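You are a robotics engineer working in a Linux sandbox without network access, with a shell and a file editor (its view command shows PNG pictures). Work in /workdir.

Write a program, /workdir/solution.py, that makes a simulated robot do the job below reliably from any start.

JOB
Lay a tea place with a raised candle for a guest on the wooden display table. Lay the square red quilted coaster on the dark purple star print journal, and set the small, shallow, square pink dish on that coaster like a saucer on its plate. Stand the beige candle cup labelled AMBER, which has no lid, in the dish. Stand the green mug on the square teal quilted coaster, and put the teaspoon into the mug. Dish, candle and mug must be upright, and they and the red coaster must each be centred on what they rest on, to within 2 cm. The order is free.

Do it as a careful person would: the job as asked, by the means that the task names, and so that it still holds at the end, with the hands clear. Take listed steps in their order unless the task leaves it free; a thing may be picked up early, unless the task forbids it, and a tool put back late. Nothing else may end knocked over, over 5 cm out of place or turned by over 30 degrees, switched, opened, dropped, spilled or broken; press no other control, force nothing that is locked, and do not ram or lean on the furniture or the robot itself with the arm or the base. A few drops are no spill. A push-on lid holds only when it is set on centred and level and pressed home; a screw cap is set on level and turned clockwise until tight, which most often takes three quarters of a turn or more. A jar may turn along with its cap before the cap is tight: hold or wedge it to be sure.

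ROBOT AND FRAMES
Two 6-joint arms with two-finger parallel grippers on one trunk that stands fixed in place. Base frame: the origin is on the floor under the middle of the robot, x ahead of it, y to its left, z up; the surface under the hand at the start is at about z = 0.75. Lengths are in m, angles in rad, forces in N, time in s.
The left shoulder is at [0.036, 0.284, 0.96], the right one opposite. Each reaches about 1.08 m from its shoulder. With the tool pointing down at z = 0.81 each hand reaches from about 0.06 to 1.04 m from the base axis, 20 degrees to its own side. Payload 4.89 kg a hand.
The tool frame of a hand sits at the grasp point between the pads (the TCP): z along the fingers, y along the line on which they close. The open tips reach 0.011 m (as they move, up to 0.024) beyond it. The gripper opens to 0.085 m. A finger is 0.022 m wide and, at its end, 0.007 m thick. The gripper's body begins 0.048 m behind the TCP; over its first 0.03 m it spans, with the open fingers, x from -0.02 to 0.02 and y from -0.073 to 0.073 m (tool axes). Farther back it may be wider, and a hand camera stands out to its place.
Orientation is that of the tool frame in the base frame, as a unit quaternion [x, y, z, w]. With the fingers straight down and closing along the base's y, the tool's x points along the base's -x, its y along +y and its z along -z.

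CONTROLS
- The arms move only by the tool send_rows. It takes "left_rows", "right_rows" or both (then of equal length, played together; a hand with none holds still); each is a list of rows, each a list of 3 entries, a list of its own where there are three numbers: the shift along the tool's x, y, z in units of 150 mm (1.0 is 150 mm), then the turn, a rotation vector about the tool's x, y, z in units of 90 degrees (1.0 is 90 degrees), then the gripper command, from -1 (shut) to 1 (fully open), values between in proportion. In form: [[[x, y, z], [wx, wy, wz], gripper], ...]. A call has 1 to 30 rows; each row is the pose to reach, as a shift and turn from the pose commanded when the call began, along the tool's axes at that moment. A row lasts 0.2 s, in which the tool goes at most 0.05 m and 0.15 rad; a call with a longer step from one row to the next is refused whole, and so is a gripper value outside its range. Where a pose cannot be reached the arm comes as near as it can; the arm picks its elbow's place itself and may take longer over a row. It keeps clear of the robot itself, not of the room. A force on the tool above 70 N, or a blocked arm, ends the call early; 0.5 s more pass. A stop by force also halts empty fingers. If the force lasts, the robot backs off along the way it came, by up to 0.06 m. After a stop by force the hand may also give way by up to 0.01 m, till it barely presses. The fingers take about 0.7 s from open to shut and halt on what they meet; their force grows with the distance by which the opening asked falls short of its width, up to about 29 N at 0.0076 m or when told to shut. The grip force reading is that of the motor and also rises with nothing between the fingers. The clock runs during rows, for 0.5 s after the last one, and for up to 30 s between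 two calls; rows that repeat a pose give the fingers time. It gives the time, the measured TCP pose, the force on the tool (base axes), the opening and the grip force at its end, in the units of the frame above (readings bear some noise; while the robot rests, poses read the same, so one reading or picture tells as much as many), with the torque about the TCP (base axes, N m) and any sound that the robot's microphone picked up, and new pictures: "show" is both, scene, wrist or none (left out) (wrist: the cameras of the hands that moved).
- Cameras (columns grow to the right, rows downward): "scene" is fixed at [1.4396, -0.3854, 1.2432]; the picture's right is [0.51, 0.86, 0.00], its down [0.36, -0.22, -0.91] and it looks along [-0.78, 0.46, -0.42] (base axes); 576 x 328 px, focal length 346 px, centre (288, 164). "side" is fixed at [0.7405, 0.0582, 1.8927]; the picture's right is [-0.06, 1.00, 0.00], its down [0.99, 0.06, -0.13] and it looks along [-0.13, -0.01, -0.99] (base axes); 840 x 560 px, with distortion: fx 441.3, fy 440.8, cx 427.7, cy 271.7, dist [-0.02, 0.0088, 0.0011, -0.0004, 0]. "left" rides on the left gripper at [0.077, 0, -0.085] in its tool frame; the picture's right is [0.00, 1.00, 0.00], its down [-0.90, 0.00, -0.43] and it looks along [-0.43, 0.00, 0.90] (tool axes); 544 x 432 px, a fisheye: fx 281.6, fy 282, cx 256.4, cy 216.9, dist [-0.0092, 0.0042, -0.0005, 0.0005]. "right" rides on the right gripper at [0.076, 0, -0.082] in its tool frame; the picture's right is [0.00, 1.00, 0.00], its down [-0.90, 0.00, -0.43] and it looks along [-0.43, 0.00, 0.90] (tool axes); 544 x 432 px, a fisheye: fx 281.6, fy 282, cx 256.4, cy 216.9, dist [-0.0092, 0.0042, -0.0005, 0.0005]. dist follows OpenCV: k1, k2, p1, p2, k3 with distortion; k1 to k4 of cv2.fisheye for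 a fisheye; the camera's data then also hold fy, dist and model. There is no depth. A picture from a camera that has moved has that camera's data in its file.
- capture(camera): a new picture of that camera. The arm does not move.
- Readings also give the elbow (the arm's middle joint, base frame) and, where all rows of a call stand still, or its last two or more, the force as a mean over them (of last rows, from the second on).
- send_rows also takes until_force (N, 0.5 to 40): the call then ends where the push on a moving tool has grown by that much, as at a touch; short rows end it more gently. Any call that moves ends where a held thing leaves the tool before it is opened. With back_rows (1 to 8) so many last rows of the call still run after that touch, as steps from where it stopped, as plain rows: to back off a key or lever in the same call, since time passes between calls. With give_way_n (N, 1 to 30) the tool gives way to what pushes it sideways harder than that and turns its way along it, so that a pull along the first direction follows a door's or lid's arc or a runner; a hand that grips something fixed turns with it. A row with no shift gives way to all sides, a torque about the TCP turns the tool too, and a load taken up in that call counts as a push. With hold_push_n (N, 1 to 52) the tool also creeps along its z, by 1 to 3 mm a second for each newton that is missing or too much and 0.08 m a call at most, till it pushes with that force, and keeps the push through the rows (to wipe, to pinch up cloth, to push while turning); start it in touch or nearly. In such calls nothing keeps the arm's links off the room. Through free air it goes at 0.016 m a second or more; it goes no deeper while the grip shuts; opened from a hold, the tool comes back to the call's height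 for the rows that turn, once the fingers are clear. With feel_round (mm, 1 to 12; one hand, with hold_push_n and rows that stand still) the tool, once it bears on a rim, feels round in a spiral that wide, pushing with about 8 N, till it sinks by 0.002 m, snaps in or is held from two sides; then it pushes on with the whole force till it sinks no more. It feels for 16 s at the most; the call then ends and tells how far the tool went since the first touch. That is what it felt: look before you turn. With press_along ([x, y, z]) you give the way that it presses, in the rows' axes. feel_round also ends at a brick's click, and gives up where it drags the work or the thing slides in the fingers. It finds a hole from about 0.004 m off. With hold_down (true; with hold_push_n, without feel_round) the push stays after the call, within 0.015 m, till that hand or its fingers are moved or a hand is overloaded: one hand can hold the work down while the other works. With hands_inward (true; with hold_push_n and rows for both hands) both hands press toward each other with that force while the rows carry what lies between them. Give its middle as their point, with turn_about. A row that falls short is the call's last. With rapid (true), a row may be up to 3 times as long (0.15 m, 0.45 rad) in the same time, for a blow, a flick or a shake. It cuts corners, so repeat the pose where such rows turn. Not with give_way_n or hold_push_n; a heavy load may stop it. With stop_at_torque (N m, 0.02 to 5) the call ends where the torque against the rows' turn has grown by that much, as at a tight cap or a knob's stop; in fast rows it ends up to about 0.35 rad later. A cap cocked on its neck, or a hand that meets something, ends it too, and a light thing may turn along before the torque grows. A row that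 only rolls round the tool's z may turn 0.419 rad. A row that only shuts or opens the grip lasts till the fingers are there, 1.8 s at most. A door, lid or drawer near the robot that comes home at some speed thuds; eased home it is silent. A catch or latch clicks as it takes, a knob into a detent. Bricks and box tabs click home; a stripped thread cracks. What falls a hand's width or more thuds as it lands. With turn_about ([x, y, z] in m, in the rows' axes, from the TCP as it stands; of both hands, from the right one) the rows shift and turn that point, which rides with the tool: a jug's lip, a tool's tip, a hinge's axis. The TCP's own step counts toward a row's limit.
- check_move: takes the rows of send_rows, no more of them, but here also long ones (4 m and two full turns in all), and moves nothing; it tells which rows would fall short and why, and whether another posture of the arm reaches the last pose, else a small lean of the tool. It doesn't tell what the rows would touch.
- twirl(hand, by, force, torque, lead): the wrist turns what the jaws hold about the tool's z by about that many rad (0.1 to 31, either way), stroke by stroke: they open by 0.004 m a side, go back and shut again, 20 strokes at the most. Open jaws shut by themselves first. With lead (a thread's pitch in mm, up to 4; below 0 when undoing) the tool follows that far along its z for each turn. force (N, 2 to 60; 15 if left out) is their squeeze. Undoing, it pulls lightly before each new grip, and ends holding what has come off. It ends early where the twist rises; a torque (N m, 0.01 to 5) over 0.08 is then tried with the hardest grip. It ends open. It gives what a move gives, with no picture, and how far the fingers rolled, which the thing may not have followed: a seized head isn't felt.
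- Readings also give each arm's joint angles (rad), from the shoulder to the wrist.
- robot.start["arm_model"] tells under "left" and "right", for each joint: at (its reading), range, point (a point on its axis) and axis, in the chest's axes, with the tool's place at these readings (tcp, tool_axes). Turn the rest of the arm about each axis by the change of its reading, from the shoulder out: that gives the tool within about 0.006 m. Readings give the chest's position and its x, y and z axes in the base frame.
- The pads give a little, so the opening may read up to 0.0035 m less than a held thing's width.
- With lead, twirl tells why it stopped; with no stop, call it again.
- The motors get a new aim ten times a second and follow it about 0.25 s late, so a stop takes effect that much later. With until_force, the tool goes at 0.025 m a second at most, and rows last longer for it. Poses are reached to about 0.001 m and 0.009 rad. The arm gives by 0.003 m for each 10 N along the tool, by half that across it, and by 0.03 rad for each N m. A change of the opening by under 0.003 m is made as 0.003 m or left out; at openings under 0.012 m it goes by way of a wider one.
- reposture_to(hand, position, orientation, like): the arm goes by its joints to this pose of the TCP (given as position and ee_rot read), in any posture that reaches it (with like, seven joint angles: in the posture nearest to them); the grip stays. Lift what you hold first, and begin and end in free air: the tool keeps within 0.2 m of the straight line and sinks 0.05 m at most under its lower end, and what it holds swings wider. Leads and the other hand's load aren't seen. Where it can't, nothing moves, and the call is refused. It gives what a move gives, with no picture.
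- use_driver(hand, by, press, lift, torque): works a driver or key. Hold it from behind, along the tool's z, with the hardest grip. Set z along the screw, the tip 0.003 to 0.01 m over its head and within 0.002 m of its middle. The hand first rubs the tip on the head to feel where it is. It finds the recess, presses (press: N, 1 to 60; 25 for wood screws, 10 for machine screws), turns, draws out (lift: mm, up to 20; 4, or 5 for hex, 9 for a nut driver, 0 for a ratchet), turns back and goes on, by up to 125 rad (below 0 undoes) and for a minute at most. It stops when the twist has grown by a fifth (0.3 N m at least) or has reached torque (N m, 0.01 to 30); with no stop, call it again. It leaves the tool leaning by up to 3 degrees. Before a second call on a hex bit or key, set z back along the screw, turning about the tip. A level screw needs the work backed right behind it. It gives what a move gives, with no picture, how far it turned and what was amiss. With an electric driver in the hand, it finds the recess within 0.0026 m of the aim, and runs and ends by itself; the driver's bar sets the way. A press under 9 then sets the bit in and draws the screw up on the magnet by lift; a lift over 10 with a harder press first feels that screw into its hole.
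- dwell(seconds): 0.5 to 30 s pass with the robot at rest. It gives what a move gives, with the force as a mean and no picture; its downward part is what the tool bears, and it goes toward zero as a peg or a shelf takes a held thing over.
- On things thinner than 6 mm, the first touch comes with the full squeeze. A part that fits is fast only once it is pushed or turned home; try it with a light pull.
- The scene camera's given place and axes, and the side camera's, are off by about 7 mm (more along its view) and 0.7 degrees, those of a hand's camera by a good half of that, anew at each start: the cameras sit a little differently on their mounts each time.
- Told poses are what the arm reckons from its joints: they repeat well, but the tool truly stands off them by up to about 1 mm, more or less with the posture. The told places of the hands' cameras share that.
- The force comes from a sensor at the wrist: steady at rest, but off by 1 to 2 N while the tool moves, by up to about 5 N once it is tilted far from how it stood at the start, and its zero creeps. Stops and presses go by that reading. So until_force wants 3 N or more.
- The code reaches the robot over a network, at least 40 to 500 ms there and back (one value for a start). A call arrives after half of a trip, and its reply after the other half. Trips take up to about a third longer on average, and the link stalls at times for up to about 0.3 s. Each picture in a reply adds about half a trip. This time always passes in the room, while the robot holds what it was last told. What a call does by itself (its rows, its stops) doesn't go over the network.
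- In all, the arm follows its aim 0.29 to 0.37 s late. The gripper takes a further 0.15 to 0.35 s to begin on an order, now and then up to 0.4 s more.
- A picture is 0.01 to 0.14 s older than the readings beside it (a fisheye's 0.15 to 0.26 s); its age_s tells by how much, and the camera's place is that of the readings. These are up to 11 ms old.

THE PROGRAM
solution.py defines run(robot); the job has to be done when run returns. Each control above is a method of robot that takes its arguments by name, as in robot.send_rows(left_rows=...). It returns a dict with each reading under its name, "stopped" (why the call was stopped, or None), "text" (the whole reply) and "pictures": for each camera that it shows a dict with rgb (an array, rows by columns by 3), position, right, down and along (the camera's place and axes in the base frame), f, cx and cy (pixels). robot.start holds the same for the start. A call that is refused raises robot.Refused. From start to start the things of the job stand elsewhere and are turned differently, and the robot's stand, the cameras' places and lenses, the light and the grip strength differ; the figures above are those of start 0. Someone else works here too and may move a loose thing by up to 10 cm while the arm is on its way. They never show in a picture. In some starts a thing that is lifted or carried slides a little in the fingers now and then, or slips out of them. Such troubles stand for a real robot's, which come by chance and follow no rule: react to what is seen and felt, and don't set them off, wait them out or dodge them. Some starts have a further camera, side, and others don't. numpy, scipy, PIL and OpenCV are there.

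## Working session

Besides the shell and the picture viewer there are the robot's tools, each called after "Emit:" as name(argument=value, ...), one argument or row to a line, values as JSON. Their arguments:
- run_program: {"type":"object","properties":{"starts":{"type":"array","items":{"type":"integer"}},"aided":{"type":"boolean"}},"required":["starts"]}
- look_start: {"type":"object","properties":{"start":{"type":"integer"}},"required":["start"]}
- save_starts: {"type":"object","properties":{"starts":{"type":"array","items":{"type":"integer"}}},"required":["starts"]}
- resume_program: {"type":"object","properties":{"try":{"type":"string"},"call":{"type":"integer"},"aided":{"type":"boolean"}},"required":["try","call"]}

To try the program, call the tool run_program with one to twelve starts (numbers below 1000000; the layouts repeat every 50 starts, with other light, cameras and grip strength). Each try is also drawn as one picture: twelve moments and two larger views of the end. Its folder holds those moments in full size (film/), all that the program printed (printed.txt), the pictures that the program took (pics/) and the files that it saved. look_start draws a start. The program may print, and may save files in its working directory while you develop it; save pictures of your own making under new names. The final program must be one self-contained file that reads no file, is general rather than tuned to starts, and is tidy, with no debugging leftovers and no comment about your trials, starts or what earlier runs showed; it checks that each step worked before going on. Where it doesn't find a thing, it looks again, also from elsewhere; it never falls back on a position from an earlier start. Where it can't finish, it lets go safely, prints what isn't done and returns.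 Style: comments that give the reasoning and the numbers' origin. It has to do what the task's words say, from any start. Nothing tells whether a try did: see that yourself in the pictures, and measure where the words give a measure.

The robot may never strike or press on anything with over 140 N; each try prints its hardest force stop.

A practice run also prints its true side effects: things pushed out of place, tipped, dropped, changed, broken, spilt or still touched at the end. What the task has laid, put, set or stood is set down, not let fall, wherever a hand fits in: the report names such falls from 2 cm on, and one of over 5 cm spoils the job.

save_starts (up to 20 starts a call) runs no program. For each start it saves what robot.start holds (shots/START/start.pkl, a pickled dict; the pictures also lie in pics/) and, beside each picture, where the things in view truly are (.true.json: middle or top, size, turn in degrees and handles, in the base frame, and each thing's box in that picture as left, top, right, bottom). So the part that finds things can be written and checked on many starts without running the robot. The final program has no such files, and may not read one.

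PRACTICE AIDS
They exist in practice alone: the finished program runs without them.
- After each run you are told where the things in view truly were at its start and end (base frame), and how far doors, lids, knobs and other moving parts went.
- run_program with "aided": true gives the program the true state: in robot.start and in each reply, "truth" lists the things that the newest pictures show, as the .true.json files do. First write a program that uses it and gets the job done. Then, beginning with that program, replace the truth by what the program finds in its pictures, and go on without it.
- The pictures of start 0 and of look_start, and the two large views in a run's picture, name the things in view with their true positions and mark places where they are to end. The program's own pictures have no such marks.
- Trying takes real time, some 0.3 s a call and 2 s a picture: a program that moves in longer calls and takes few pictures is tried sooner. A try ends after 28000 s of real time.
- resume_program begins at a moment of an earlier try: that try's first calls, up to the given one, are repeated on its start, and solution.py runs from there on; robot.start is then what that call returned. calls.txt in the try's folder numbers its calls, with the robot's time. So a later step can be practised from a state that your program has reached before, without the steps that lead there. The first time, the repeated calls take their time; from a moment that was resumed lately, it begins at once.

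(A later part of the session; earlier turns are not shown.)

```bash
cd /workdir; ls; ls src dev runs; wc -l src/*.py; cat src/a_geom.py
```

```text
dev
pics
runs
shots
solution.py
src
start0
view
dev:
__pycache__
build.py
common.py
mont.py
sol.py
xlib.py

runs:
003_start3
004_start14
005_start8
006_start0
006_start19
006_start27
006_start8
007_start27
007_start34

src:
__pycache__
a_geom.py
b_view.py
c_things.py
d_world.py
e_rig.py
  210 src/a_geom.py
  222 src/b_view.py
   37 src/c_things.py
  118 src/d_world.py
  125 src/e_rig.py
  712 total
import itertools
import math
from collections import namedtuple

import cv2
import numpy as np
from scipy import ndimage, optimize
from scipy.spatial.transform import Rotation

HANDS = ("left", "right")
OTHER = {"left": "right", "right": "left"}
UP = np.array([0.0, 0.0, 1.0])
TABLE_Z = 0.75  # given; wherever a millimetre counts, the height is felt
OPEN = 0.085    # the jaws' full opening


# ---------------------------------------------------------------- poses
# A pose is a 4 x 4 matrix; most functions take stacks of them.

def unit(v):
    return v / np.maximum(np.linalg.norm(v, axis=-1, keepdims=True), 1e-12)


def pose(position=(0, 0, 0), axes=np.eye(3)):
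    position, axes = np.asarray(position, float), np.asarray(axes, float)
    out = np.zeros(np.broadcast_shapes(position.shape[:-1], axes.shape[:-2]) + (4, 4))
    out[..., :3, :3], out[..., :3, 3], out[..., 3, 3] = axes, position, 1.0
    return out


def turn(vector):
    vector = np.asarray(vector, float)
    return Rotation.from_rotvec(vector.reshape(-1, 3)).as_matrix().reshape(vector.shape + (3,))


def turn_vector(axes):
    return Rotation.from_matrix(axes.reshape(-1, 3, 3)).as_rotvec().reshape(axes.shape[:-1])


def yaw_turn(angle):
    return turn(np.multiply.outer(angle, UP))


def yaw_of(frame):
    return np.arctan2(frame[..., 1, 0], frame[..., 0, 0])


def heading(angle):
    return np.stack([np.cos(angle), np.sin(angle), np.zeros_like(angle, float)], -1)


def wrap(angle, period=2 * np.pi):
    return (angle + period / 2) % period - period / 2


def inverse(frame):
    back = np.swapaxes(frame[..., :3, :3], -1, -2)
    return pose(-np.einsum("...ij,...j->...i", back, frame[..., :3, 3]), back)


def apply(frame, points):
    """Points (n, 3) given in a frame, or in each of a stack of frames."""
    return points @ np.swapaxes(frame[..., :3, :3], -1, -2) + frame[..., None, :3, 3]


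def shifted(frame, by):
    return pose(frame[..., :3, 3] + by, frame[..., :3, :3])


def tool_axes(azimuth, tilt=0.0, flip=0.0):
    """Fingers leaning by tilt from straight down toward the azimuth, closing on a level line.

    The hand camera is behind the fingers and looks toward the azimuth; flip = 1 turns the
    tool half round, which brings the camera to the upper side of a leaning hand.
    """
    lean = turn(np.multiply.outer(-np.asarray(tilt, float), [0.0, 1.0, 0.0]))
    return yaw_turn(azimuth) @ lean @ np.diag([-1.0, 1.0, -1.0]) @ yaw_turn(np.pi * np.asarray(flip))


def between(a, b, shares):
    """Poses on the straight way from a to b; the shares become the last axis of the stack."""
    shares = np.asarray(shares, float)[:, None]
    swing = turn_vector(b[..., :3, :3] @ np.swapaxes(a[..., :3, :3], -1, -2))
    way = b[..., :3, 3] - a[..., :3, 3]
    return pose(a[..., None, :3, 3] + shares * way[..., None, :],
                turn(shares * swing[..., None, :]) @ a[..., None, :3, :3])


def grid(*choices):
    """All combinations of the choices, as one flat array for each."""
    return [c.ravel() for c in np.meshgrid(*[np.asarray(c, float) for c in choices], indexing="ij")]


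# ---------------------------------------------------------------- the arm's shape

def fingertip(opening):
    """How far the tips reach past the TCP: they swing on 57 mm links, 11 mm open, 24 mm shut."""
    return math.sqrt(0.057 ** 2 - (opening / 2 - 0.006) ** 2) - 0.0327


def hand_balls(opening):
    """The hand as balls (x, y, z, radius) in tool axes, measured in the other hand's pictures."""
    tip, half = fingertip(opening), opening / 2
    balls = []
    for side in (-1, 1):
        for x in (-0.0075, 0.0, 0.0075):  # a pad, 22 x 7 mm at its end
            balls.append((x, side * (half + 0.0035), tip - 0.0035, 0.0035))
        for x, back in itertools.product((-0.0045, 0.0045), (0.014, 0.028)):  # the finger behind it
            balls.append((x, side * (half + 0.007), tip - back, 0.007))
        knuckle = np.array([0.0, side * (half + 0.016), tip - 0.046, 0.015])
        elbow = np.array([0.0, side * (0.05 + half * 0.2), -0.06 - half * 0.55, 0.014])
        balls += [knuckle, (knuckle + elbow) / 2, elbow]
        balls.append((0.0, side * 0.018, -0.066, 0.02))  # the palm
    balls += [(0.0, 0.0, z, 0.04) for z in (-0.1, -0.13, -0.16)]
    balls += [(0.079, 0.0, -0.096, 0.022), (0.055, 0.0, -0.11, 0.012)]  # camera and stalk
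    balls.append((-0.04, 0.0, -0.097, 0.024))  # a box on the body's other side
    return np.array(balls)


class Arm:
    """Closed-form kinematics. The right arm is solved as the mirror image of the left one."""

    # Balls along the links: (from point, to point, shares of the way, radius); radii as seen
    # in pictures of the arm. The points are those that Arm.skeleton returns.
    LINKS = ((0, 1, np.linspace(0.3, 1, 5), 0.056), (1, 2, (0.5, 1.0), 0.058),
             (2, 3, np.linspace(0.15, 1, 9), 0.042), (3, 4, (-0.2, 0.3, 0.65), 0.042),
             (4, 5, (-0.3, 0.0, 0.35, 0.7), 0.042), (5, 6, (-0.12, 0.0, 0.12, 0.24), 0.041))
    LONG_LINK_BALLS = 16  # so many of them are on the upper arm and the forearm

    def __init__(self, hand, start):
        model = start["arm_model"][hand]
        self.mirror = np.array([1.0, 1.0 if hand == "left" else -1.0, 1.0])
        point = np.array(model["point"]) * self.mirror
        across = np.array(model["axis"][1]) * self.mirror * self.mirror[1]
        along_tool = np.array(model["tool_axes"][2]) * self.mirror
        self.base = point[0] + np.array(start["chest position"]) * self.mirror
        self.limits = np.delete(np.array(model["range"]), 2, axis=0)  # the third entry is no joint
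        self.offsets = [(point[k] - point[0]) @ across for k in (1, 3, 5)]
        self.upper = np.linalg.norm(np.cross(point[3] - point[1], across))
        self.fore = np.linalg.norm(np.cross(point[4] - point[3], across))
        to_tcp = np.array(model["tcp"]) * self.mirror - point[5]
        self.tool = to_tcp @ along_tool
        self.wrist = np.linalg.norm(np.cross(to_tcp, along_tool))

    def _mirrored(self, frame):
        signs = np.append(self.mirror, 1.0)
        return frame * signs[:, None] * signs

    def skeleton(self, joints):
        """Shoulder, both ends of the elbow, three wrist points and TCP; and the tool's pose."""
        q = [joints[..., k, None] for k in range(6)]
        ahead = heading(-joints[..., 0])
        across = np.cross(UP, ahead)

        def slope(angle):
            return np.sin(angle) * ahead + np.cos(angle) * UP

        shoulder = self.base + self.offsets[0] * across
        elbow = self.base + self.offsets[1] * across + self.upper * slope(q[1])
        wrist1 = elbow + self.fore * slope(q[1] + q[2])
        wrist2 = wrist1 + (self.offsets[2] - self.offsets[1]) * across
        axis5 = slope(q[1] + q[2] - q[3] + np.pi / 2)
        wrist3 = wrist2 + self.wrist * axis5
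        z = np.cross(across, axis5) * np.sin(q[4]) - across * np.cos(q[4])
        x = np.cross(z, axis5) * np.sin(q[5]) - axis5 * np.cos(q[5])
        tcp = wrist3 + self.tool * z
        points = [shoulder, shoulder + self.upper * slope(q[1]), elbow, wrist1, wrist2, wrist3, tcp]
        tool = pose(tcp, np.stack([x, np.cross(z, x), z], -1))
        return np.stack(points, -2) * self.mirror, self._mirrored(tool)

    def solve(self, tool):
        """Joint angles in the posture the arm starts in, and the reach to spare in m.

        The spare is negative where the pose is out of reach, close to a joint's end, or close to
        the wrist's singular line; a radian counts as 0.2 m in it.
        """
        tool = self._mirrored(tool)
        x, z = tool[..., :3, 0], tool[..., :3, 2]
        wrist3 = tool[..., :3, 3] - self.tool * z - self.base
        radius = np.maximum(np.hypot(wrist3[..., 0], wrist3[..., 1]), 0.2)
        q1 = np.arcsin(self.offsets[2] / radius) - np.arctan2(wrist3[..., 1], wrist3[..., 0])
        ahead = heading(-q1)
        across = np.cross(UP, ahead)
        axis5 = unit(np.cross(z, across))
        wrist2 = wrist3 - self.wrist * axis5
        out, high = (wrist2 * ahead).sum(-1), wrist2[..., 2]
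        span = np.hypot(out, high)
        bend = (span ** 2 - self.upper ** 2 - self.fore ** 2) / (2 * self.upper * self.fore)
        q3 = np.arccos(np.clip(bend, -1, 1))
        q2 = np.arctan2(out, high) - np.arctan2(self.fore * np.sin(q3), self.upper + self.fore * np.cos(q3))
        middle = self.limits[3].mean()
        q4 = middle + wrap(q2 + q3 + np.pi / 2 - np.arctan2((axis5 * ahead).sum(-1), axis5[..., 2]) - middle)
        q5 = np.arccos(np.clip(-(z * across).sum(-1), -1, 1))
        q6 = np.arctan2((x * np.cross(z, axis5)).sum(-1), -(x * axis5).sum(-1))
        joints = np.stack([q1, q2, q3, q4, q5, q6], -1)
        room = np.minimum(joints - self.limits[:, 0], self.limits[:, 1] - joints)
        room[..., 2] = self.limits[2, 1] - q3  # the stretched end is covered by the span
        room[..., 4] = np.minimum(q5, np.pi - q5) - 0.25
        spare = np.minimum(self.upper + self.fore - span - 0.002, 0.2 * (room.min(-1) - 0.03))
        return joints, np.minimum(spare, radius - 0.21)

    def link_balls(self, joints):
        """Middles (..., n, 3) and radii (n,) of the balls that cover the links."""
        points, _ = self.skeleton(joints)
        middles, radii = [], []
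        for a, b, shares, radius in self.LINKS:
            for share in shares:
                middles.append(points[..., a, :] + share * (points[..., b, :] - points[..., a, :]))
                radii.append(radius)
        return np.stack(middles, -2), np.array(radii)
```

```bash
cd /workdir; cat src/b_view.py; cat src/c_things.py
```

```text
# ---------------------------------------------------------------- pictures

# Each material's tint (see View._tint) as middles and spreads, read from pictures of it.
COLOURS = {
    "wood": [((0.0, 0.0, -0.2), (0.13, 0.16, 0.9))],
    "red": [((0.68, 0.39, -0.25), (0.33, 0.2, 0.6))],
    "teal": [((-0.92, 0.24, -0.25), (0.3, 0.16, 0.55))],
    "purple": [((-0.18, 0.8, -0.42), (0.16, 0.24, 0.45))],
    "pink": [((-0.15, 0.36, 0.52), (0.12, 0.12, 0.35)), ((-0.05, 0.36, 0.15), (0.12, 0.12, 0.4))],
    "beige": [((-0.22, 0.17, 0.4), (0.11, 0.11, 0.45)), ((-0.15, 0.07, 0.05), (0.08, 0.1, 0.4))],
    "green": [((-0.88, -0.33, -0.75), (0.4, 0.28, 0.8))],
    "grey": [((-0.32, 0.3, 0.0), (0.16, 0.17, 1.6))],
}


class View:
    """One picture of a hand's fisheye camera."""

    def __init__(self, hand, picture, tool, opening, robot_balls, mounts):
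        self.hand, self.tool, self.opening = hand, tool, opening
        self.robot_balls, self.mounts = robot_balls, mounts
        self.rgb = cv2.GaussianBlur(np.asarray(picture["rgb"], np.float32), (0, 0), 0.6)
        axes = np.stack([picture["right"], picture["down"], picture["along"]], -1)
        self.told = pose(picture["position"], Rotation.from_matrix(axes).as_matrix())
        self.focal = np.array([picture["f"], picture["fy"]])
        self.centre = np.array([picture["cx"], picture["cy"]])
        self.bend = np.append(np.asarray(picture["dist"])[::-1], 1.0)
        self.mask_robot()
        self.tint = self._tint()

    @property
    def frame(self):
        """The camera's pose, with the error of its mount taken out."""
        return self.told @ self.mounts[self.hand]

    def pixels(self, local):
        side = np.maximum(np.hypot(local[..., 0], local[..., 1]), 1e-9)
        angle = np.arctan2(side, local[..., 2])
        return self.centre + self.focal * local[..., :2] * (angle * np.polyval(self.bend, angle ** 2) / side)[..., None]

    def project(self, points):
        frame = self.frame
        return self.pixels((points - frame[:3, 3]) @ frame[:3, :3])

    def local_rays(self, pixels):
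        flat = (pixels - self.centre) / self.focal
        bent = np.linalg.norm(flat, axis=-1, keepdims=True)
        angle = bent
        for _ in range(4):
            angle = bent / np.polyval(self.bend, angle ** 2)
        return np.concatenate([unit(flat) * np.sin(angle), np.cos(angle)], -1)

    def mask_robot(self):
        """Mark the pixels that show the room: inside the lens's circle and not on the robot."""
        mask = np.zeros(self.rgb.shape[:2], np.uint8)
        cv2.circle(mask, tuple(int(c) for c in self.centre), int(1.04 * self.focal[0]), 1, -1)
        to_camera = inverse(self.frame) @ self.tool
        tip, half = fingertip(self.opening), self.opening / 2
        # Cross sections (half width in x, y from and to, z) along a finger, its links and the palm.
        parts = (((0.011, half - 0.001, half + 0.012, tip + 0.001), (0.013, half - 0.001, half + 0.018, tip - 0.04)),
                 ((0.019, half - 0.002, half + 0.03, tip - 0.042), (0.02, 0.012, 0.072, -0.08)),
                 ((0.022, -0.01, 0.022, -0.05), (0.038, -0.01, 0.035, -0.088)))
        for side, part in itertools.product((-1, 1), parts):
            corners = np.array([(x, side * y, z) for w, y0, y1, z in part for x in (-w, w) for y in (y0, y1)])
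            halfway = (corners[:, None] + corners).reshape(-1, 3) / 2  # the fisheye bends straight edges
            cv2.fillConvexPoly(mask, cv2.convexHull(np.int32(self.pixels(apply(to_camera, halfway)))), 0)
        local = apply(inverse(self.frame), self.robot_balls[:, :3])
        for spot, middle, radius in zip(self.pixels(local), local, self.robot_balls[:, 3]):
            if middle[2] > 0:
                size = 1.3 * self.focal[0] * np.arcsin(min(1.0, radius / np.linalg.norm(middle)))
                cv2.circle(mask, (int(spot[0]), int(spot[1])), int(size), 0, -1)
        self.valid = cv2.erode(mask, np.ones((7, 7), np.uint8), borderValue=0)

    def _tint(self):
        """Per pixel log(red / green), log(blue / green) and log brightness, less those of the wood.

        Measuring against the table takes out each picture's exposure and colour cast.
        """
        log = np.log(self.rgb + 8)
        tint = np.stack([log[..., 0] - log[..., 1], log[..., 2] - log[..., 1], log.mean(-1)], -1)
        wood = np.float32([0.38, -0.41, 4.72])  # the table's usual look, to begin with
        values, valid = self.from_above(Patch((0.3, -0.6), (1.05, 0.5), 0.005), TABLE_Z, tint)
        values = values[valid]
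        for spread in (0.14, 0.08):
            like = values[np.abs(values - wood)[:, :2].max(-1) < spread]
            if len(like) > 150:
                wood = np.median(like, 0)
        return tint - wood

    def like(self, colour):
        """From 0 to 1 per pixel, how well it fits one of COLOURS."""
        off = [(((self.tint - np.float32(middle)) / np.float32(spread)) ** 2).sum(-1)
               for middle, spread in COLOURS[colour]]
        return 1 / (1 + np.min(off, 0) ** 2)

    def sample(self, pixels, image=None, how=cv2.INTER_LINEAR):
        """The image (by default the colours) at pixels (a, b, 2), and where that is valid."""
        pixels = np.ascontiguousarray(pixels, np.float32)
        values = cv2.remap(self.rgb if image is None else image, pixels, None, how)
        return values, cv2.remap(self.valid, pixels, None, cv2.INTER_NEAREST) > 0

    def at(self, points, image, how=cv2.INTER_LINEAR):
        """The image where a list of points appears, and where that is valid."""
        pixels = np.zeros((-(-len(points) // 1000) * 1000 + 1000, 2))  # remap wants a modest 2D table
        pixels[:len(points)] = self.project(points)
        values, valid = self.sample(pixels.reshape(-1, 1000, 2), image, how)
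        return values.reshape((-1,) + image.shape[2:])[:len(points)], valid.ravel()[:len(points)]

    def from_above(self, patch, height, image=None):
        """The picture laid out flat on a level patch."""
        return self.sample(self.project(patch.points(height)), image)


class Patch:
    """A level grid of square cells: rows run along x, columns along y."""

    def __init__(self, low, high, cell):
        self.low, self.cell = np.asarray(low, float)[:2], cell
        self.shape = tuple(np.round((np.asarray(high)[:2] - self.low) / cell).astype(int) + 1)

    def points(self, height):
        rows, columns = np.indices(self.shape, np.float32)
        return np.stack([self.low[0] + rows * self.cell, self.low[1] + columns * self.cell,
                         np.full(self.shape, height, np.float32)], -1)

    def place(self, index):
        return self.low + np.asarray(index) * self.cell


# All that the hands can reach of the table, with a margin.
AREA_LOW, AREA_HIGH = (0.15, -0.7), (1.25, 0.7)


def grey(rgb):
    return np.uint8(np.clip(rgb @ np.float32([0.4, 0.4, 0.2]), 0, 255))


def calibrate(views, mounts):
    """Find how the two hand cameras truly sit on their mounts, and store that in mounts.

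    They are told to about 4 mm and 0.4 degrees, but the candle has only 2 mm of play in the dish.
    The arms' poses are good, so the mounts are shifted and turned until the rays to each spot
    that was seen twice meet. Returns how many such pairs agree.
    """
    patch = Patch((0.2, -0.55), (1.1, 0.6), 0.00125)
    sift = cv2.SIFT_create(nfeatures=700, contrastThreshold=0.02)
    seen = []
    for view in views:
        # Laid flat on the table, the pictures look alike from every side.
        flat, valid = view.from_above(patch, TABLE_Z + 0.008)
        near = np.linalg.norm(patch.points(TABLE_Z) - view.frame[:3, 3], axis=-1) < 0.65
        keys, looks = sift.detectAndCompute(grey(flat), cv2.erode(np.uint8(valid & near), np.ones((11, 11))))
        if len(keys) < 5:
            continue
        # SIFT's doubled first octave sets its points off by a quarter of a pixel.
        spots = patch.place(np.array([k.pt[::-1] for k in keys]) - 0.25)
        spots = np.column_stack([spots, np.full(len(spots), TABLE_Z + 0.008)])
        seen.append((view, unit((spots - view.frame[:3, 3]) @ view.frame[:3, :3]), looks, spots))
    pairs = []
    for (i, a), (j, b) in itertools.combinations(enumerate(seen), 2):
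        for best, second in cv2.BFMatcher().knnMatch(a[2], b[2], k=2):
            m, n = best.queryIdx, best.trainIdx
            if best.distance < 0.7 * second.distance and np.linalg.norm(a[3][m] - b[3][n]) < 0.06:
                pairs.append((i, j, *a[1][m], *b[1][n]))
    if len(pairs) < 50:
        return 0
    pairs = np.array(pairs)
    first, second = pairs[:, 0].astype(int), pairs[:, 1].astype(int)
    told = np.array([s[0].told for s in seen])
    which = np.array([HANDS.index(s[0].hand) for s in seen])
    scale = np.tile([0.004] * 3 + [0.007] * 3, 2)

    def corrections(guess):
        guess = (guess * scale).reshape(2, 6)
        return pose(guess[:, :3], turn(guess[:, 3:]))

    def gaps(guess):
        frames = told @ corrections(guess)[which]
        a = np.einsum("nij,nj->ni", frames[first, :3, :3], pairs[:, 2:5])
        b = np.einsum("nij,nj->ni", frames[second, :3, :3], pairs[:, 5:8])
        return (unit(np.cross(a, b)) * (frames[second, :3, 3] - frames[first, :3, 3])).sum(-1)

    # Close neighbours match in great numbers but tell little, so every pair of views counts alike.
    _, group, counts = np.unique(pairs[:, :2], axis=0, return_inverse=True, return_counts=True)
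    weight = np.sqrt(np.minimum(1.0, 15.0 / counts[group.ravel()]))
    guess = np.zeros(12)
    for noise in (0.004, 0.0015, 0.0007):
        def misfit(g, noise=noise):
            gap = gaps(g) / noise
            return np.concatenate([weight * np.sign(gap) * np.sqrt(np.log1p(gap ** 2)), g])
        guess = optimize.least_squares(misfit, guess).x
    mounts.update(zip(HANDS, corrections(guess)))
    for view in views:
        view.mask_robot()
    return int((np.abs(gaps(guess)) < 0.001).sum())


def stereo_points(a, b):
    """Points on the surfaces that two views from side by side both show."""
    line = b.frame[:3, 3] - a.frame[:3, 3]
    x = unit(line)
    y = unit(np.cross(a.frame[:3, 2], x))
    z = np.cross(x, y)
    # Each row is one plane through both cameras, each column an angle within it, so a spot
    # keeps its row. The angular pitch is that of the fisheye's own pixels.
    pitch, reach = 1 / 280.0, 96
    swing, nod = np.meshgrid(np.arange(-300 - reach, 300) * pitch, np.arange(-220, 200) * pitch)
    rays = np.sin(swing)[..., None] * x + np.cos(swing)[..., None] * (
        np.sin(nod)[..., None] * y + np.cos(nod)[..., None] * z)
    (first, valid), (second, valid2) = [v.sample(v.pixels(rays @ v.frame[:3, :3])) for v in (a, b)]
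    matcher = cv2.StereoSGBM_create(0, reach, 5, P1=500, P2=3000, disp12MaxDiff=1, preFilterCap=31,
                                    uniquenessRatio=12, speckleWindowSize=150, speckleRange=1,
                                    mode=cv2.STEREO_SGBM_MODE_HH)
    shift = matcher.compute(np.uint8(first), np.uint8(second)) / 16.0
    rows, columns = np.nonzero(valid & (shift > 8))
    shift = shift[rows, columns]
    good = valid2[rows, np.clip(np.round(columns - shift).astype(int), 0, None)]
    rows, columns, apart = rows[good], columns[good], shift[good] * pitch
    distance = np.linalg.norm(line) * np.cos(swing[rows, columns] - apart) / np.sin(apart)
    return a.frame[:3, 3] + rays[rows, columns] * distance[:, None]


# ---------------------------------------------------------------- the things of the job

class Shape(namedtuple("Shape", "label half height corner colour")):
    """An upright prism with rounded corners; its frame sits at the middle of its foot."""

    def distance(self, frame, points):
        local = (points - frame[:3, 3]) @ frame[:3, :3]
        flat = np.abs(local[..., :2]) - (np.array(self.half) - self.corner)
        flat = np.linalg.norm(np.maximum(flat, 0), axis=-1) + np.minimum(flat.max(-1), 0) - self.corner
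        high = np.abs(local[..., 2] - self.height / 2) - self.height / 2
        return np.hypot(np.maximum(flat, 0), np.maximum(high, 0)) + np.minimum(np.maximum(flat, high), 0)

    def outline(self, count, height=0.0):
        """Points spread round the outline at this height, and the outward directions there."""
        if self.corner == self.half[0]:
            normals = heading(np.arange(count) * 2 * np.pi / count)
            return normals * self.corner + height * UP, normals
        side, share = grid(range(4), np.linspace(-1, 1, count // 4))
        normals = np.round(heading(side * np.pi / 2))
        half = np.array([*self.half, 0.0])
        points = normals * half + np.cross(UP, normals) * (half - self.corner) * share[:, None]
        return points + height * UP, normals


# Sizes in m, measured on the things themselves. The spoon's x runs from handle to bowl.
SHAPES = {
    "red": Shape("red coaster", (0.07, 0.07), 0.005, 0.008, "red"),
    "teal": Shape("teal coaster", (0.07, 0.07), 0.005, 0.008, "teal"),
    "journal": Shape("journal", (0.065, 0.09), 0.016, 0.004, "purple"),
    "dish": Shape("pink dish", (0.04, 0.04), 0.022, 0.005, "pink"),
    "candle": Shape("candle", (0.034, 0.034), 0.088, 0.034, "beige"),
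    "mug": Shape("mug", (0.039, 0.039), 0.095, 0.039, "green"),
    "handle": Shape("mug's handle", (0.02, 0.007), 0.088, 0.004, "green"),
    "spoon": Shape("teaspoon", (0.07, 0.012), 0.012, 0.006, "grey"),
}
```

```bash
cd /workdir; cat src/d_world.py src/e_rig.py; cat solution.py; cat dev/common.py dev/build.py
```

```text
# ---------------------------------------------------------------- what is in the way

def clutter_points(pairs):
    """Surface points above the table from stereo pairs, without those that other views refute."""
    clouds, ranges = [], []
    for a, b in pairs:
        points = stereo_points(a, b)
        distance = np.linalg.norm(points - a.frame[:3, 3], axis=-1)
        column, row = np.clip(np.round(a.project(points)), 0, np.array(a.valid.shape[::-1]) - 1).astype(int).T
        image = np.full(a.valid.shape, np.inf, np.float32)
        np.minimum.at(image, (row, column), distance)
        image = cv2.erode(image, np.ones((3, 3)))
        ranges.append(np.where(np.isfinite(image), image, 0).astype(np.float32))
        # Stereo's error grows with the square of the distance: about 1 cm at 0.6 m.
        clouds.append(points[(points[:, 2] > TABLE_Z + 0.008 + 0.05 * distance ** 2) & (distance < 0.8)
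                             & (points[:, :2] > AREA_LOW).all(-1) & (points[:, :2] < AREA_HIGH).all(-1)][::2])
    points = np.concatenate(clouds)
    backed, refuted = np.zeros(len(points)), np.zeros(len(points))
    for (a, b), image in zip(pairs, ranges):
        distance = np.linalg.norm(points - a.frame[:3, 3], axis=-1)
        seen, valid = a.at(points, image, cv2.INTER_NEAREST)
        slack = 0.008 + 0.07 * distance ** 2
        backed += valid & (np.abs(seen - distance) < slack)
        refuted += 0.6 * (valid & (seen > distance + 2 * slack))
        for view in (a, b):  # bare wood behind a point shows that nothing is there
            wood, valid = view.at(points, cv2.erode(view.like("wood"), np.ones((3, 3))))
            refuted += 0.6 * (valid & (wood > 0.6))
    return points[backed > refuted]


class World:
    """The job's things as shapes, all else as a map of distances, and the robot itself."""

    CELL, HEIGHT = 0.0075, 0.45

    def __init__(self, arms):
        self.arms, self.things, self.clutter = arms, {}, None
        self.patch = Patch(AREA_LOW, AREA_HIGH, self.CELL)

    def map_clutter(self, points):
        for name, frame in self.things.items():
            points = points[SHAPES[name].distance(frame, points) > 0.016]
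        index = tuple(np.round((points[:, :2] - self.patch.low) / self.CELL).astype(int).T)
        levels = np.arange(0, self.HEIGHT, self.CELL)
        level = np.minimum(np.round((points[:, 2] - TABLE_Z) / self.CELL).astype(int), len(levels) - 1)
        counts = np.zeros(self.patch.shape + levels.shape, np.float32)
        np.add.at(counts, index + (level,), 1)
        solid = (counts > 0) & (ndimage.uniform_filter(counts, 3) * 27 > 7.5)  # lone points are noise
        heights = (solid * levels).max(-1)
        heights = np.maximum(heights, ndimage.grey_closing(heights, 3))
        heights[heights > 0.25] = self.HEIGHT  # thin handles and levers may stand on what is tall
        self.heights = heights
        solid = (levels <= heights[..., None]) & (heights[..., None] > 0)
        self.clutter = np.float32(ndimage.distance_transform_edt(~solid) * self.CELL) if solid.any() else None

    def room(self, points, skip=()):
        """Each point's distance to the clutter and to the job's things, up to 0.15 m."""
        room = np.full(points.shape[:-1], 0.15)
        if self.clutter is not None:
            index = (points.reshape(-1, 3) - (*self.patch.low, TABLE_Z)).T / self.CELL
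            mapped = ndimage.map_coordinates(self.clutter, index, order=1, mode="nearest").reshape(room.shape)
            room = np.minimum(room, mapped - self.CELL / 4)
        for name, frame in self.things.items():
            if name not in skip:
                near = np.abs(points - frame[:3, 3]).max(-1) < 0.22
                room[near] = np.minimum(room[near], SHAPES[name].distance(frame, points[near]))
        return room

    def robot_balls(self, hand, tools, opening):
        """The hand's and then the links' balls (..., n, 4) at these poses, and the reach to spare."""
        joints, spare = self.arms[hand].solve(tools)
        links, link_radii = self.arms[hand].link_balls(joints)
        own = hand_balls(opening)
        middles = np.concatenate([apply(tools, own[:, :3]), links], -2)
        radii = np.broadcast_to(np.concatenate([own[:, 3], link_radii]), middles.shape[:-1])
        return np.concatenate([middles, radii[..., None]], -1), spare

    def clearance(self, hand, tools, opening, other, touching=(), skip=()):
        """The least gap, in m, between an arm and anything else, for a stack of tool poses.

        other holds the other arm's balls. The fingers may come close to the table and to the
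        things named in touching; things in skip are left out. A pose out of reach gives -1.
        """
        flat = tools.reshape(-1, 4, 4)
        result = np.full(len(flat), -1.0)
        reached = np.flatnonzero(self.arms[hand].solve(flat)[1] > 0)
        other = np.broadcast_to(other, tools.shape[:-2] + other.shape[-2:]).reshape((-1,) + other.shape[-2:])
        for some in np.array_split(reached, 1 + len(reached) // 1000):
            if len(some):
                result[some] = self._gaps(hand, flat[some], opening, other[some], touching, skip)
        return result.reshape(tools.shape[:-2])

    def _gaps(self, hand, tools, opening, other, touching, skip):
        balls, _ = self.robot_balls(hand, tools, opening)
        middles, radii = balls[..., :3], balls[0, :, 3]
        finger = radii < 0.01
        room = np.empty(middles.shape[:-1])
        room[:, finger] = self.room(middles[:, finger], (*skip, *touching))
        room[:, ~finger] = self.room(middles[:, ~finger], skip)
        room = np.minimum(room, middles[..., 2] - TABLE_Z + 0.03 * finger)
        # The robot's own crossbar ends at x = 0.17 m, z = 0.81 m; its mast stands at the origin.
        room = np.minimum(room, np.maximum(middles[..., 0] - 0.17, middles[..., 2] - 0.81))
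        room = np.minimum(room, np.hypot(middles[..., 0], middles[..., 1]) - 0.05)
        gaps = (room - radii).min(-1)
        # The robot keeps about a centimetre from itself of its own accord, so that is left free.
        in_hand = np.arange(len(radii)) < len(hand_balls(opening))
        long_links = balls[:, ~in_hand][:, :Arm.LONG_LINK_BALLS]
        return np.minimum.reduce([gaps, ball_gap(balls[:, ~finger], other[:, other[0, :, 3] > 0.01]) - 0.01,
                                  ball_gap(balls[:, in_hand & ~finger], long_links) - 0.01])


def ball_gap(a, b):
    """The least gap between two sets of balls, for each entry of a stack."""
    square = (a[..., :3] ** 2).sum(-1)[..., None] + (b[..., :3] ** 2).sum(-1)[..., None, :] \
        - 2 * a[..., :3] @ np.swapaxes(b[..., :3], -1, -2)
    return (np.sqrt(np.maximum(square, 0)) - a[..., 3, None] - b[..., None, :, 3]).min((-1, -2))


# ---------------------------------------------------------------- moving the arms

class Trouble(Exception):
    """A step did not go as planned; the job looks again and tries anew."""


def steps_along(path, shift, swing):
    """How many rows of this shift and swing it takes to get to each pose of a path."""
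    moved = np.linalg.norm(np.diff(path[..., :3, 3], axis=-2), axis=-1)
    turned = np.linalg.norm(turn_vector(path[..., 1:, :3, :3] @ np.swapaxes(path[..., :-1, :3, :3], -1, -2)), axis=-1)
    steps = np.cumsum(np.maximum(moved / shift, turned / swing), -1)
    return np.concatenate([np.zeros_like(steps[..., :1]), steps], -1)


class Rig:
    """The robot, commanded by poses in the base frame."""

    def __init__(self, robot):
        self.robot, self.reading = robot, robot.start
        self.world = World({hand: Arm(hand, robot.start) for hand in HANDS})
        self.mounts = {hand: np.eye(4) for hand in HANDS}
        self.asked = {hand: OPEN for hand in HANDS}
        self.random = np.random.default_rng(0)

    def tool(self, hand):
        return pose(self.reading[hand + "_position"], Rotation.from_quat(self.reading[hand + "_ee_rot"]).as_matrix())

    def opening(self, hand):
        return float(np.clip(self.reading[hand + "_width"], 0, OPEN))

    def balls(self, hand):
        return self.world.robot_balls(hand, self.tool(hand), self.opening(hand))[0]

    def view(self, hand):
        links = self.balls(hand)[len(hand_balls(OPEN)):][:Arm.LONG_LINK_BALLS]
        return View(hand, self.robot.capture(camera=hand)["pictures"][hand], self.tool(hand), self.opening(hand),
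                    np.concatenate([links, self.balls(OTHER[hand])]), self.mounts)

    def clearance(self, hand, tools, opening=None, **exceptions):
        opening = self.opening(hand) if opening is None else opening
        return self.world.clearance(hand, tools, opening, self.balls(OTHER[hand]), **exceptions)

    def _send(self, rows, **options):
        """Send each hand's poses as one call. Returns why the call stopped, or None."""
        call = {}
        for hand, poses in rows.items():
            local = inverse(self.tool(hand)) @ poses
            grip = float(np.clip(2 * self.asked[hand] / OPEN - 1, -1, 1))
            call[hand + "_rows"] = [[shift, swing, grip] for shift, swing in zip(
                (local[:, :3, 3] / 0.15).tolist(), (turn_vector(local[:, :3, :3]) / (np.pi / 2)).tolist())]
        try:
            self.reading = self.robot.send_rows(**call, **options)
        except self.robot.Refused as refusal:
            raise Trouble(f"a move was refused: {refusal}") from refusal
        return self.reading["stopped"]

    def play(self, paths, speed=0.2, settle=2, **options):
        """Lead the hands through their lists of poses, in step. Returns why it stopped, or None."""
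        paths = {hand: np.concatenate([self.tool(hand)[None], np.reshape(path, (-1, 4, 4))])
                 for hand, path in paths.items()}
        shift, swing = 0.2 * speed, min(0.125, 0.03 + 0.5 * speed)  # a row lasts 0.2 s
        steps = np.cumsum(np.max([np.diff(steps_along(p, shift, swing), prepend=0) for p in paths.values()], 0))
        # Rows grow and shrink at the ends of a quick move, so that nothing is jerked.
        ramp = [0.35, 0.7] if speed > 0.04 and steps[-1] > 2.5 else []
        sizes = np.array(ramp + [1.0] * max(1, math.ceil(steps[-1] - 2 * sum(ramp))) + ramp[::-1])
        places = np.interp(np.cumsum(sizes) / sizes.sum() * steps[-1], steps, np.arange(len(steps)))
        places = np.append(places[:-1], [len(steps) - 1.0] * (1 + settle))
        legs = np.minimum(places.astype(int), len(steps) - 2)
        rows = {hand: np.array([between(path[leg], path[leg + 1], [place - leg])[0] for leg, place in zip(legs, places)])
                for hand, path in paths.items()}
        for some in np.array_split(np.arange(len(places)), math.ceil(len(places) / 30)):
            stopped = self._send({hand: poses[some] for hand, poses in rows.items()}, **options)
            if stopped:
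                return stopped
        return None

    def move(self, paths, **options):
        """Like play, for moves that nothing should stop."""
        stopped = self.play(paths, **options)
        if stopped:
            raise Trouble(stopped.split(";")[0])
        for hand, path in paths.items():
            if np.linalg.norm(self.tool(hand)[:3, 3] - np.reshape(path, (-1, 4, 4))[-1, :3, 3]) > 0.012:
                raise Trouble(f"the {hand} hand fell short of its goal")

    def grip(self, openings):
        """Open or shut the jaws where they stand; a row that only grips waits for the fingers."""
        self.asked.update(openings)
        self._send({hand: self.tool(hand)[None] for hand in openings})

    def route(self, hand, goal):
        """A clear way for the empty hand, straight in joint space between a few stops; or None."""
        arm = self.world.arms[hand]
        ends = np.array([self.tool(hand), goal])
        first, last = arm.solve(ends)[0]
        end_gaps = np.maximum(self.clearance(hand, ends), 0.0)
        best, best_slack = None, -0.004
        for count, stops in ((1, 0), (30, 1), (60, 2), (150, 2)):
            shares = np.sort(self.random.uniform(0, 1, (count, stops, 1)), 1)
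            detour = self.random.uniform((-0.2, -0.12, 0.0), (0.04, 0.12, 0.22), (count, stops, 3))
            joints = np.broadcast_to([first, last], (count, 2, 6))
            if stops:
                middle = arm.solve(shifted(arm.skeleton(first + shares * (last - first))[1], detour))[0]
                joints = np.concatenate([joints[:, :1], middle, joints[:, 1:]], 1)
            share = np.linspace(0, 1, 1 + 48 // (stops + 1))[1:, None]
            joints = (joints[:, :-1, None] + share * np.diff(joints, axis=1)[:, :, None]).reshape(count, -1, 6)
            paths = arm.skeleton(joints)[1]
            # The margin is 3 cm, and less only next to an end that is itself that close to something.
            away = np.linalg.norm(paths[..., None, :3, 3] - ends[:, :3, 3], axis=-1)
            wanted = np.minimum((0.7 * end_gaps + 0.15 * away).min(-1), 0.03)
            slack = np.minimum((self.clearance(hand, paths) - wanted).min(-1), 0)
            choice = np.argmax(slack * 1000 - steps_along(paths, 0.04, 0.125)[:, -1] / 30)
            if slack[choice] > best_slack:
                best, best_slack = np.concatenate([paths[choice, :-1], goal[None]]), slack[choice]
            if best_slack == 0:
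                break
        return best

    def travel(self, hand, goal):
        path = self.route(hand, goal)
        if path is None:
            raise Trouble(f"the {hand} hand has no clear way")
        self.move({hand: path})
import sys,pickle,time
sys.path.insert(0,'/workdir/dev')
from sol import *
def station(hand,x,y,z,az,tilt):
    s=1 if hand=='left' else -1
    return pose((x,s*y,z),tool_axes(s*np.radians(az),np.radians(tilt)))
def run(robot):
    rig=Rig(robot); pairs=[]; log=[]
    def view(h):
        links = rig.balls(h)[len(hand_balls(OPEN)):][:Arm.LONG_LINK_BALLS]
        a=(h, robot.capture(camera=h)["pictures"][h], rig.tool(h), rig.opening(h), np.concatenate([links, rig.balls(OTHER[h])]))
        v=View(*a,rig.mounts); v.args=a; return v
    def stereo(hands):
        first={h:view(h) for h in hands}
        side={h:1 if h=='left' else -1 for h in hands}
        rig.move({h:rig.tool(h)@pose((0,0.06*side[h],0)) for h in hands},settle=3)
        for h in hands: pairs.append((first[h],view(h))[::side[h]])
    for st in ((0.45,0.25,1.10,0,0),(0.5,0.27,1.19,-10,55)):
        rig.move({h:station(h,*st) for h in HANDS}); stereo(HANDS)
    rig.world.map_clutter(clutter_points(pairs))
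    park={h:station(h,0.36,0.45,1.12,0,0) for h in HANDS}
    rig.move(park)
    for h,sts in (('left',[(0.53,0.1,0.99,-90,0),(0.5,0.12,0.99,95,0),(0.72,0.06,1.06,-25,15)]),
                  ('right',[(0.53,0.0,0.99,-100,0),(0.5,-0.02,0.99,70,0),(0.8,0.0,1.06,-20,10)])):
        for st in sts:
            T=station(h,*st); t=time.time()
            print(h,st,'%.3f'%rig.clearance(h,T),file=open('log.txt','a'))
            try: rig.travel(h,T); stereo([h])
            except Trouble as e: print(h,st,e)
        rig.travel(h,park[h])
    pickle.dump((robot.start,[[v.args for v in p] for p in pairs]),open('survey.pkl','wb'))
import pickle, json, glob, os, numpy as np, cv2
def load(n):
    return pickle.load(open(f'/workdir/shots/{n}/start.pkl','rb'))
def truth(n):
    out={}
    for f in sorted(glob.glob(f'/workdir/shots/{n}/pics/*.true.json')):
        for t in json.load(open(f))['things']:
            out.setdefault(t['name'],t)
    return out
def montage(ims, cols, path):
    h=max(i.shape[0] for i in ims); w=max(i.shape[1] for i in ims)
    rows=(len(ims)+cols-1)//cols
    M=np.zeros((rows*h,cols*w,3),np.uint8)
    for k,i in enumerate(ims):
        if i.ndim==2: i=np.dstack([i]*3)
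        r,c=divmod(k,cols); M[r*h:r*h+i.shape[0],c*w:c*w+i.shape[1]]=i
    cv2.imwrite(path,M[:,:,::-1])
def label(im,t,org=(5,20),s=0.7):
    im=np.ascontiguousarray(im).copy()
    cv2.putText(im,str(t),org,0,s,(0,0,0),4); cv2.putText(im,str(t),org,0,s,(255,255,0),1)
    return im
def pic(run,k):
    d=sorted(glob.glob(f'/workdir/runs/{run:03d}_*'))[0]
    f=sorted(glob.glob(f'{d}/pics/{k:03d}_*.png'))[0]
    p={a:(np.array(b) if isinstance(b,list) else b) for a,b in json.load(open(f[:-4]+'.json')).items()}
    p['rgb']=cv2.imread(f)[:,:,::-1].copy(); return p
def proj(p,X):
    d=(X-p['position'])@np.array([p['right'],p['down'],p['along']]).T
    r=np.hypot(d[...,0],d[...,1]); th=np.arctan2(r,d[...,2]); k=p['dist']; t2=th*th
    s=th*(1+t2*(k[0]+t2*(k[1]+t2*(k[2]+t2*k[3]))))/np.maximum(r,1e-9)
    return np.stack([p['f']*s*d[...,0]+p['cx'],p['fy']*s*d[...,1]+p['cy']],-1)
def plane(p,o,u,v,ur,vr,res,grid=0.01,gamma=1):
    a=np.arange(ur[0],ur[1],res); b=np.arange(vr[0],vr[1],res)
    X=np.array(o)+a[None,:,None]*np.array(u)+b[:,None,None]*np.array(v)
    q=proj(p,X).astype(np.float32)
    im=cv2.remap(p['rgb'],q[...,0],q[...,1],cv2.INTER_CUBIC)
    im=(255*(im/255.)**gamma).astype(np.uint8)
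    if grid:
      for i in range(int(np.ceil(ur[0]/grid)),int(ur[1]/grid)+1):
        for j in range(int(np.ceil(vr[0]/grid)),int(vr[1]/grid)+1):
            cv2.circle(im,(round((i*grid-ur[0])/res),round((j*grid-vr[0])/res)),2 if (i%5==0 and j%5==0) else 1,(255,0,0) if (i==0 or j==0) else (0,255,255),-1)
    return im
def survey(path):
    import sol
    s,out=pickle.load(open(path,'rb')); mounts={h:np.eye(4) for h in sol.HANDS}
    views=[sol.View(h,p,sol.pose(r[h+'_position'],sol.Rotation.from_quat(r[h+'_ee_rot']).as_matrix()),r[h+'_width'],mounts) for h,r,p in out]
    return s,views,mounts,out
NAMES={'red':'quilted blossom print coaster','journal':'cloth-bound star print journal','dish':'pin dish','candle':'scented candle','mug':'mug','teal':'quilted tiger print coaster','spoon':'teaspoon'}
def start_views(n):
    import sol
    s=load(n); mounts={h:np.eye(4) for h in sol.HANDS}
    return [sol.View(h,s['pictures'][h],sol.pose(s[h+'_position'],sol.Rotation.from_quat(s[h+'_ee_rot']).as_matrix()),s[h+'_width'],mounts) for h in sol.HANDS]
import glob
src=''.join(open(f).read() for f in sorted(glob.glob('/workdir/src/*.py')))
open('/workdir/dev/sol.py','w').write(src)
```

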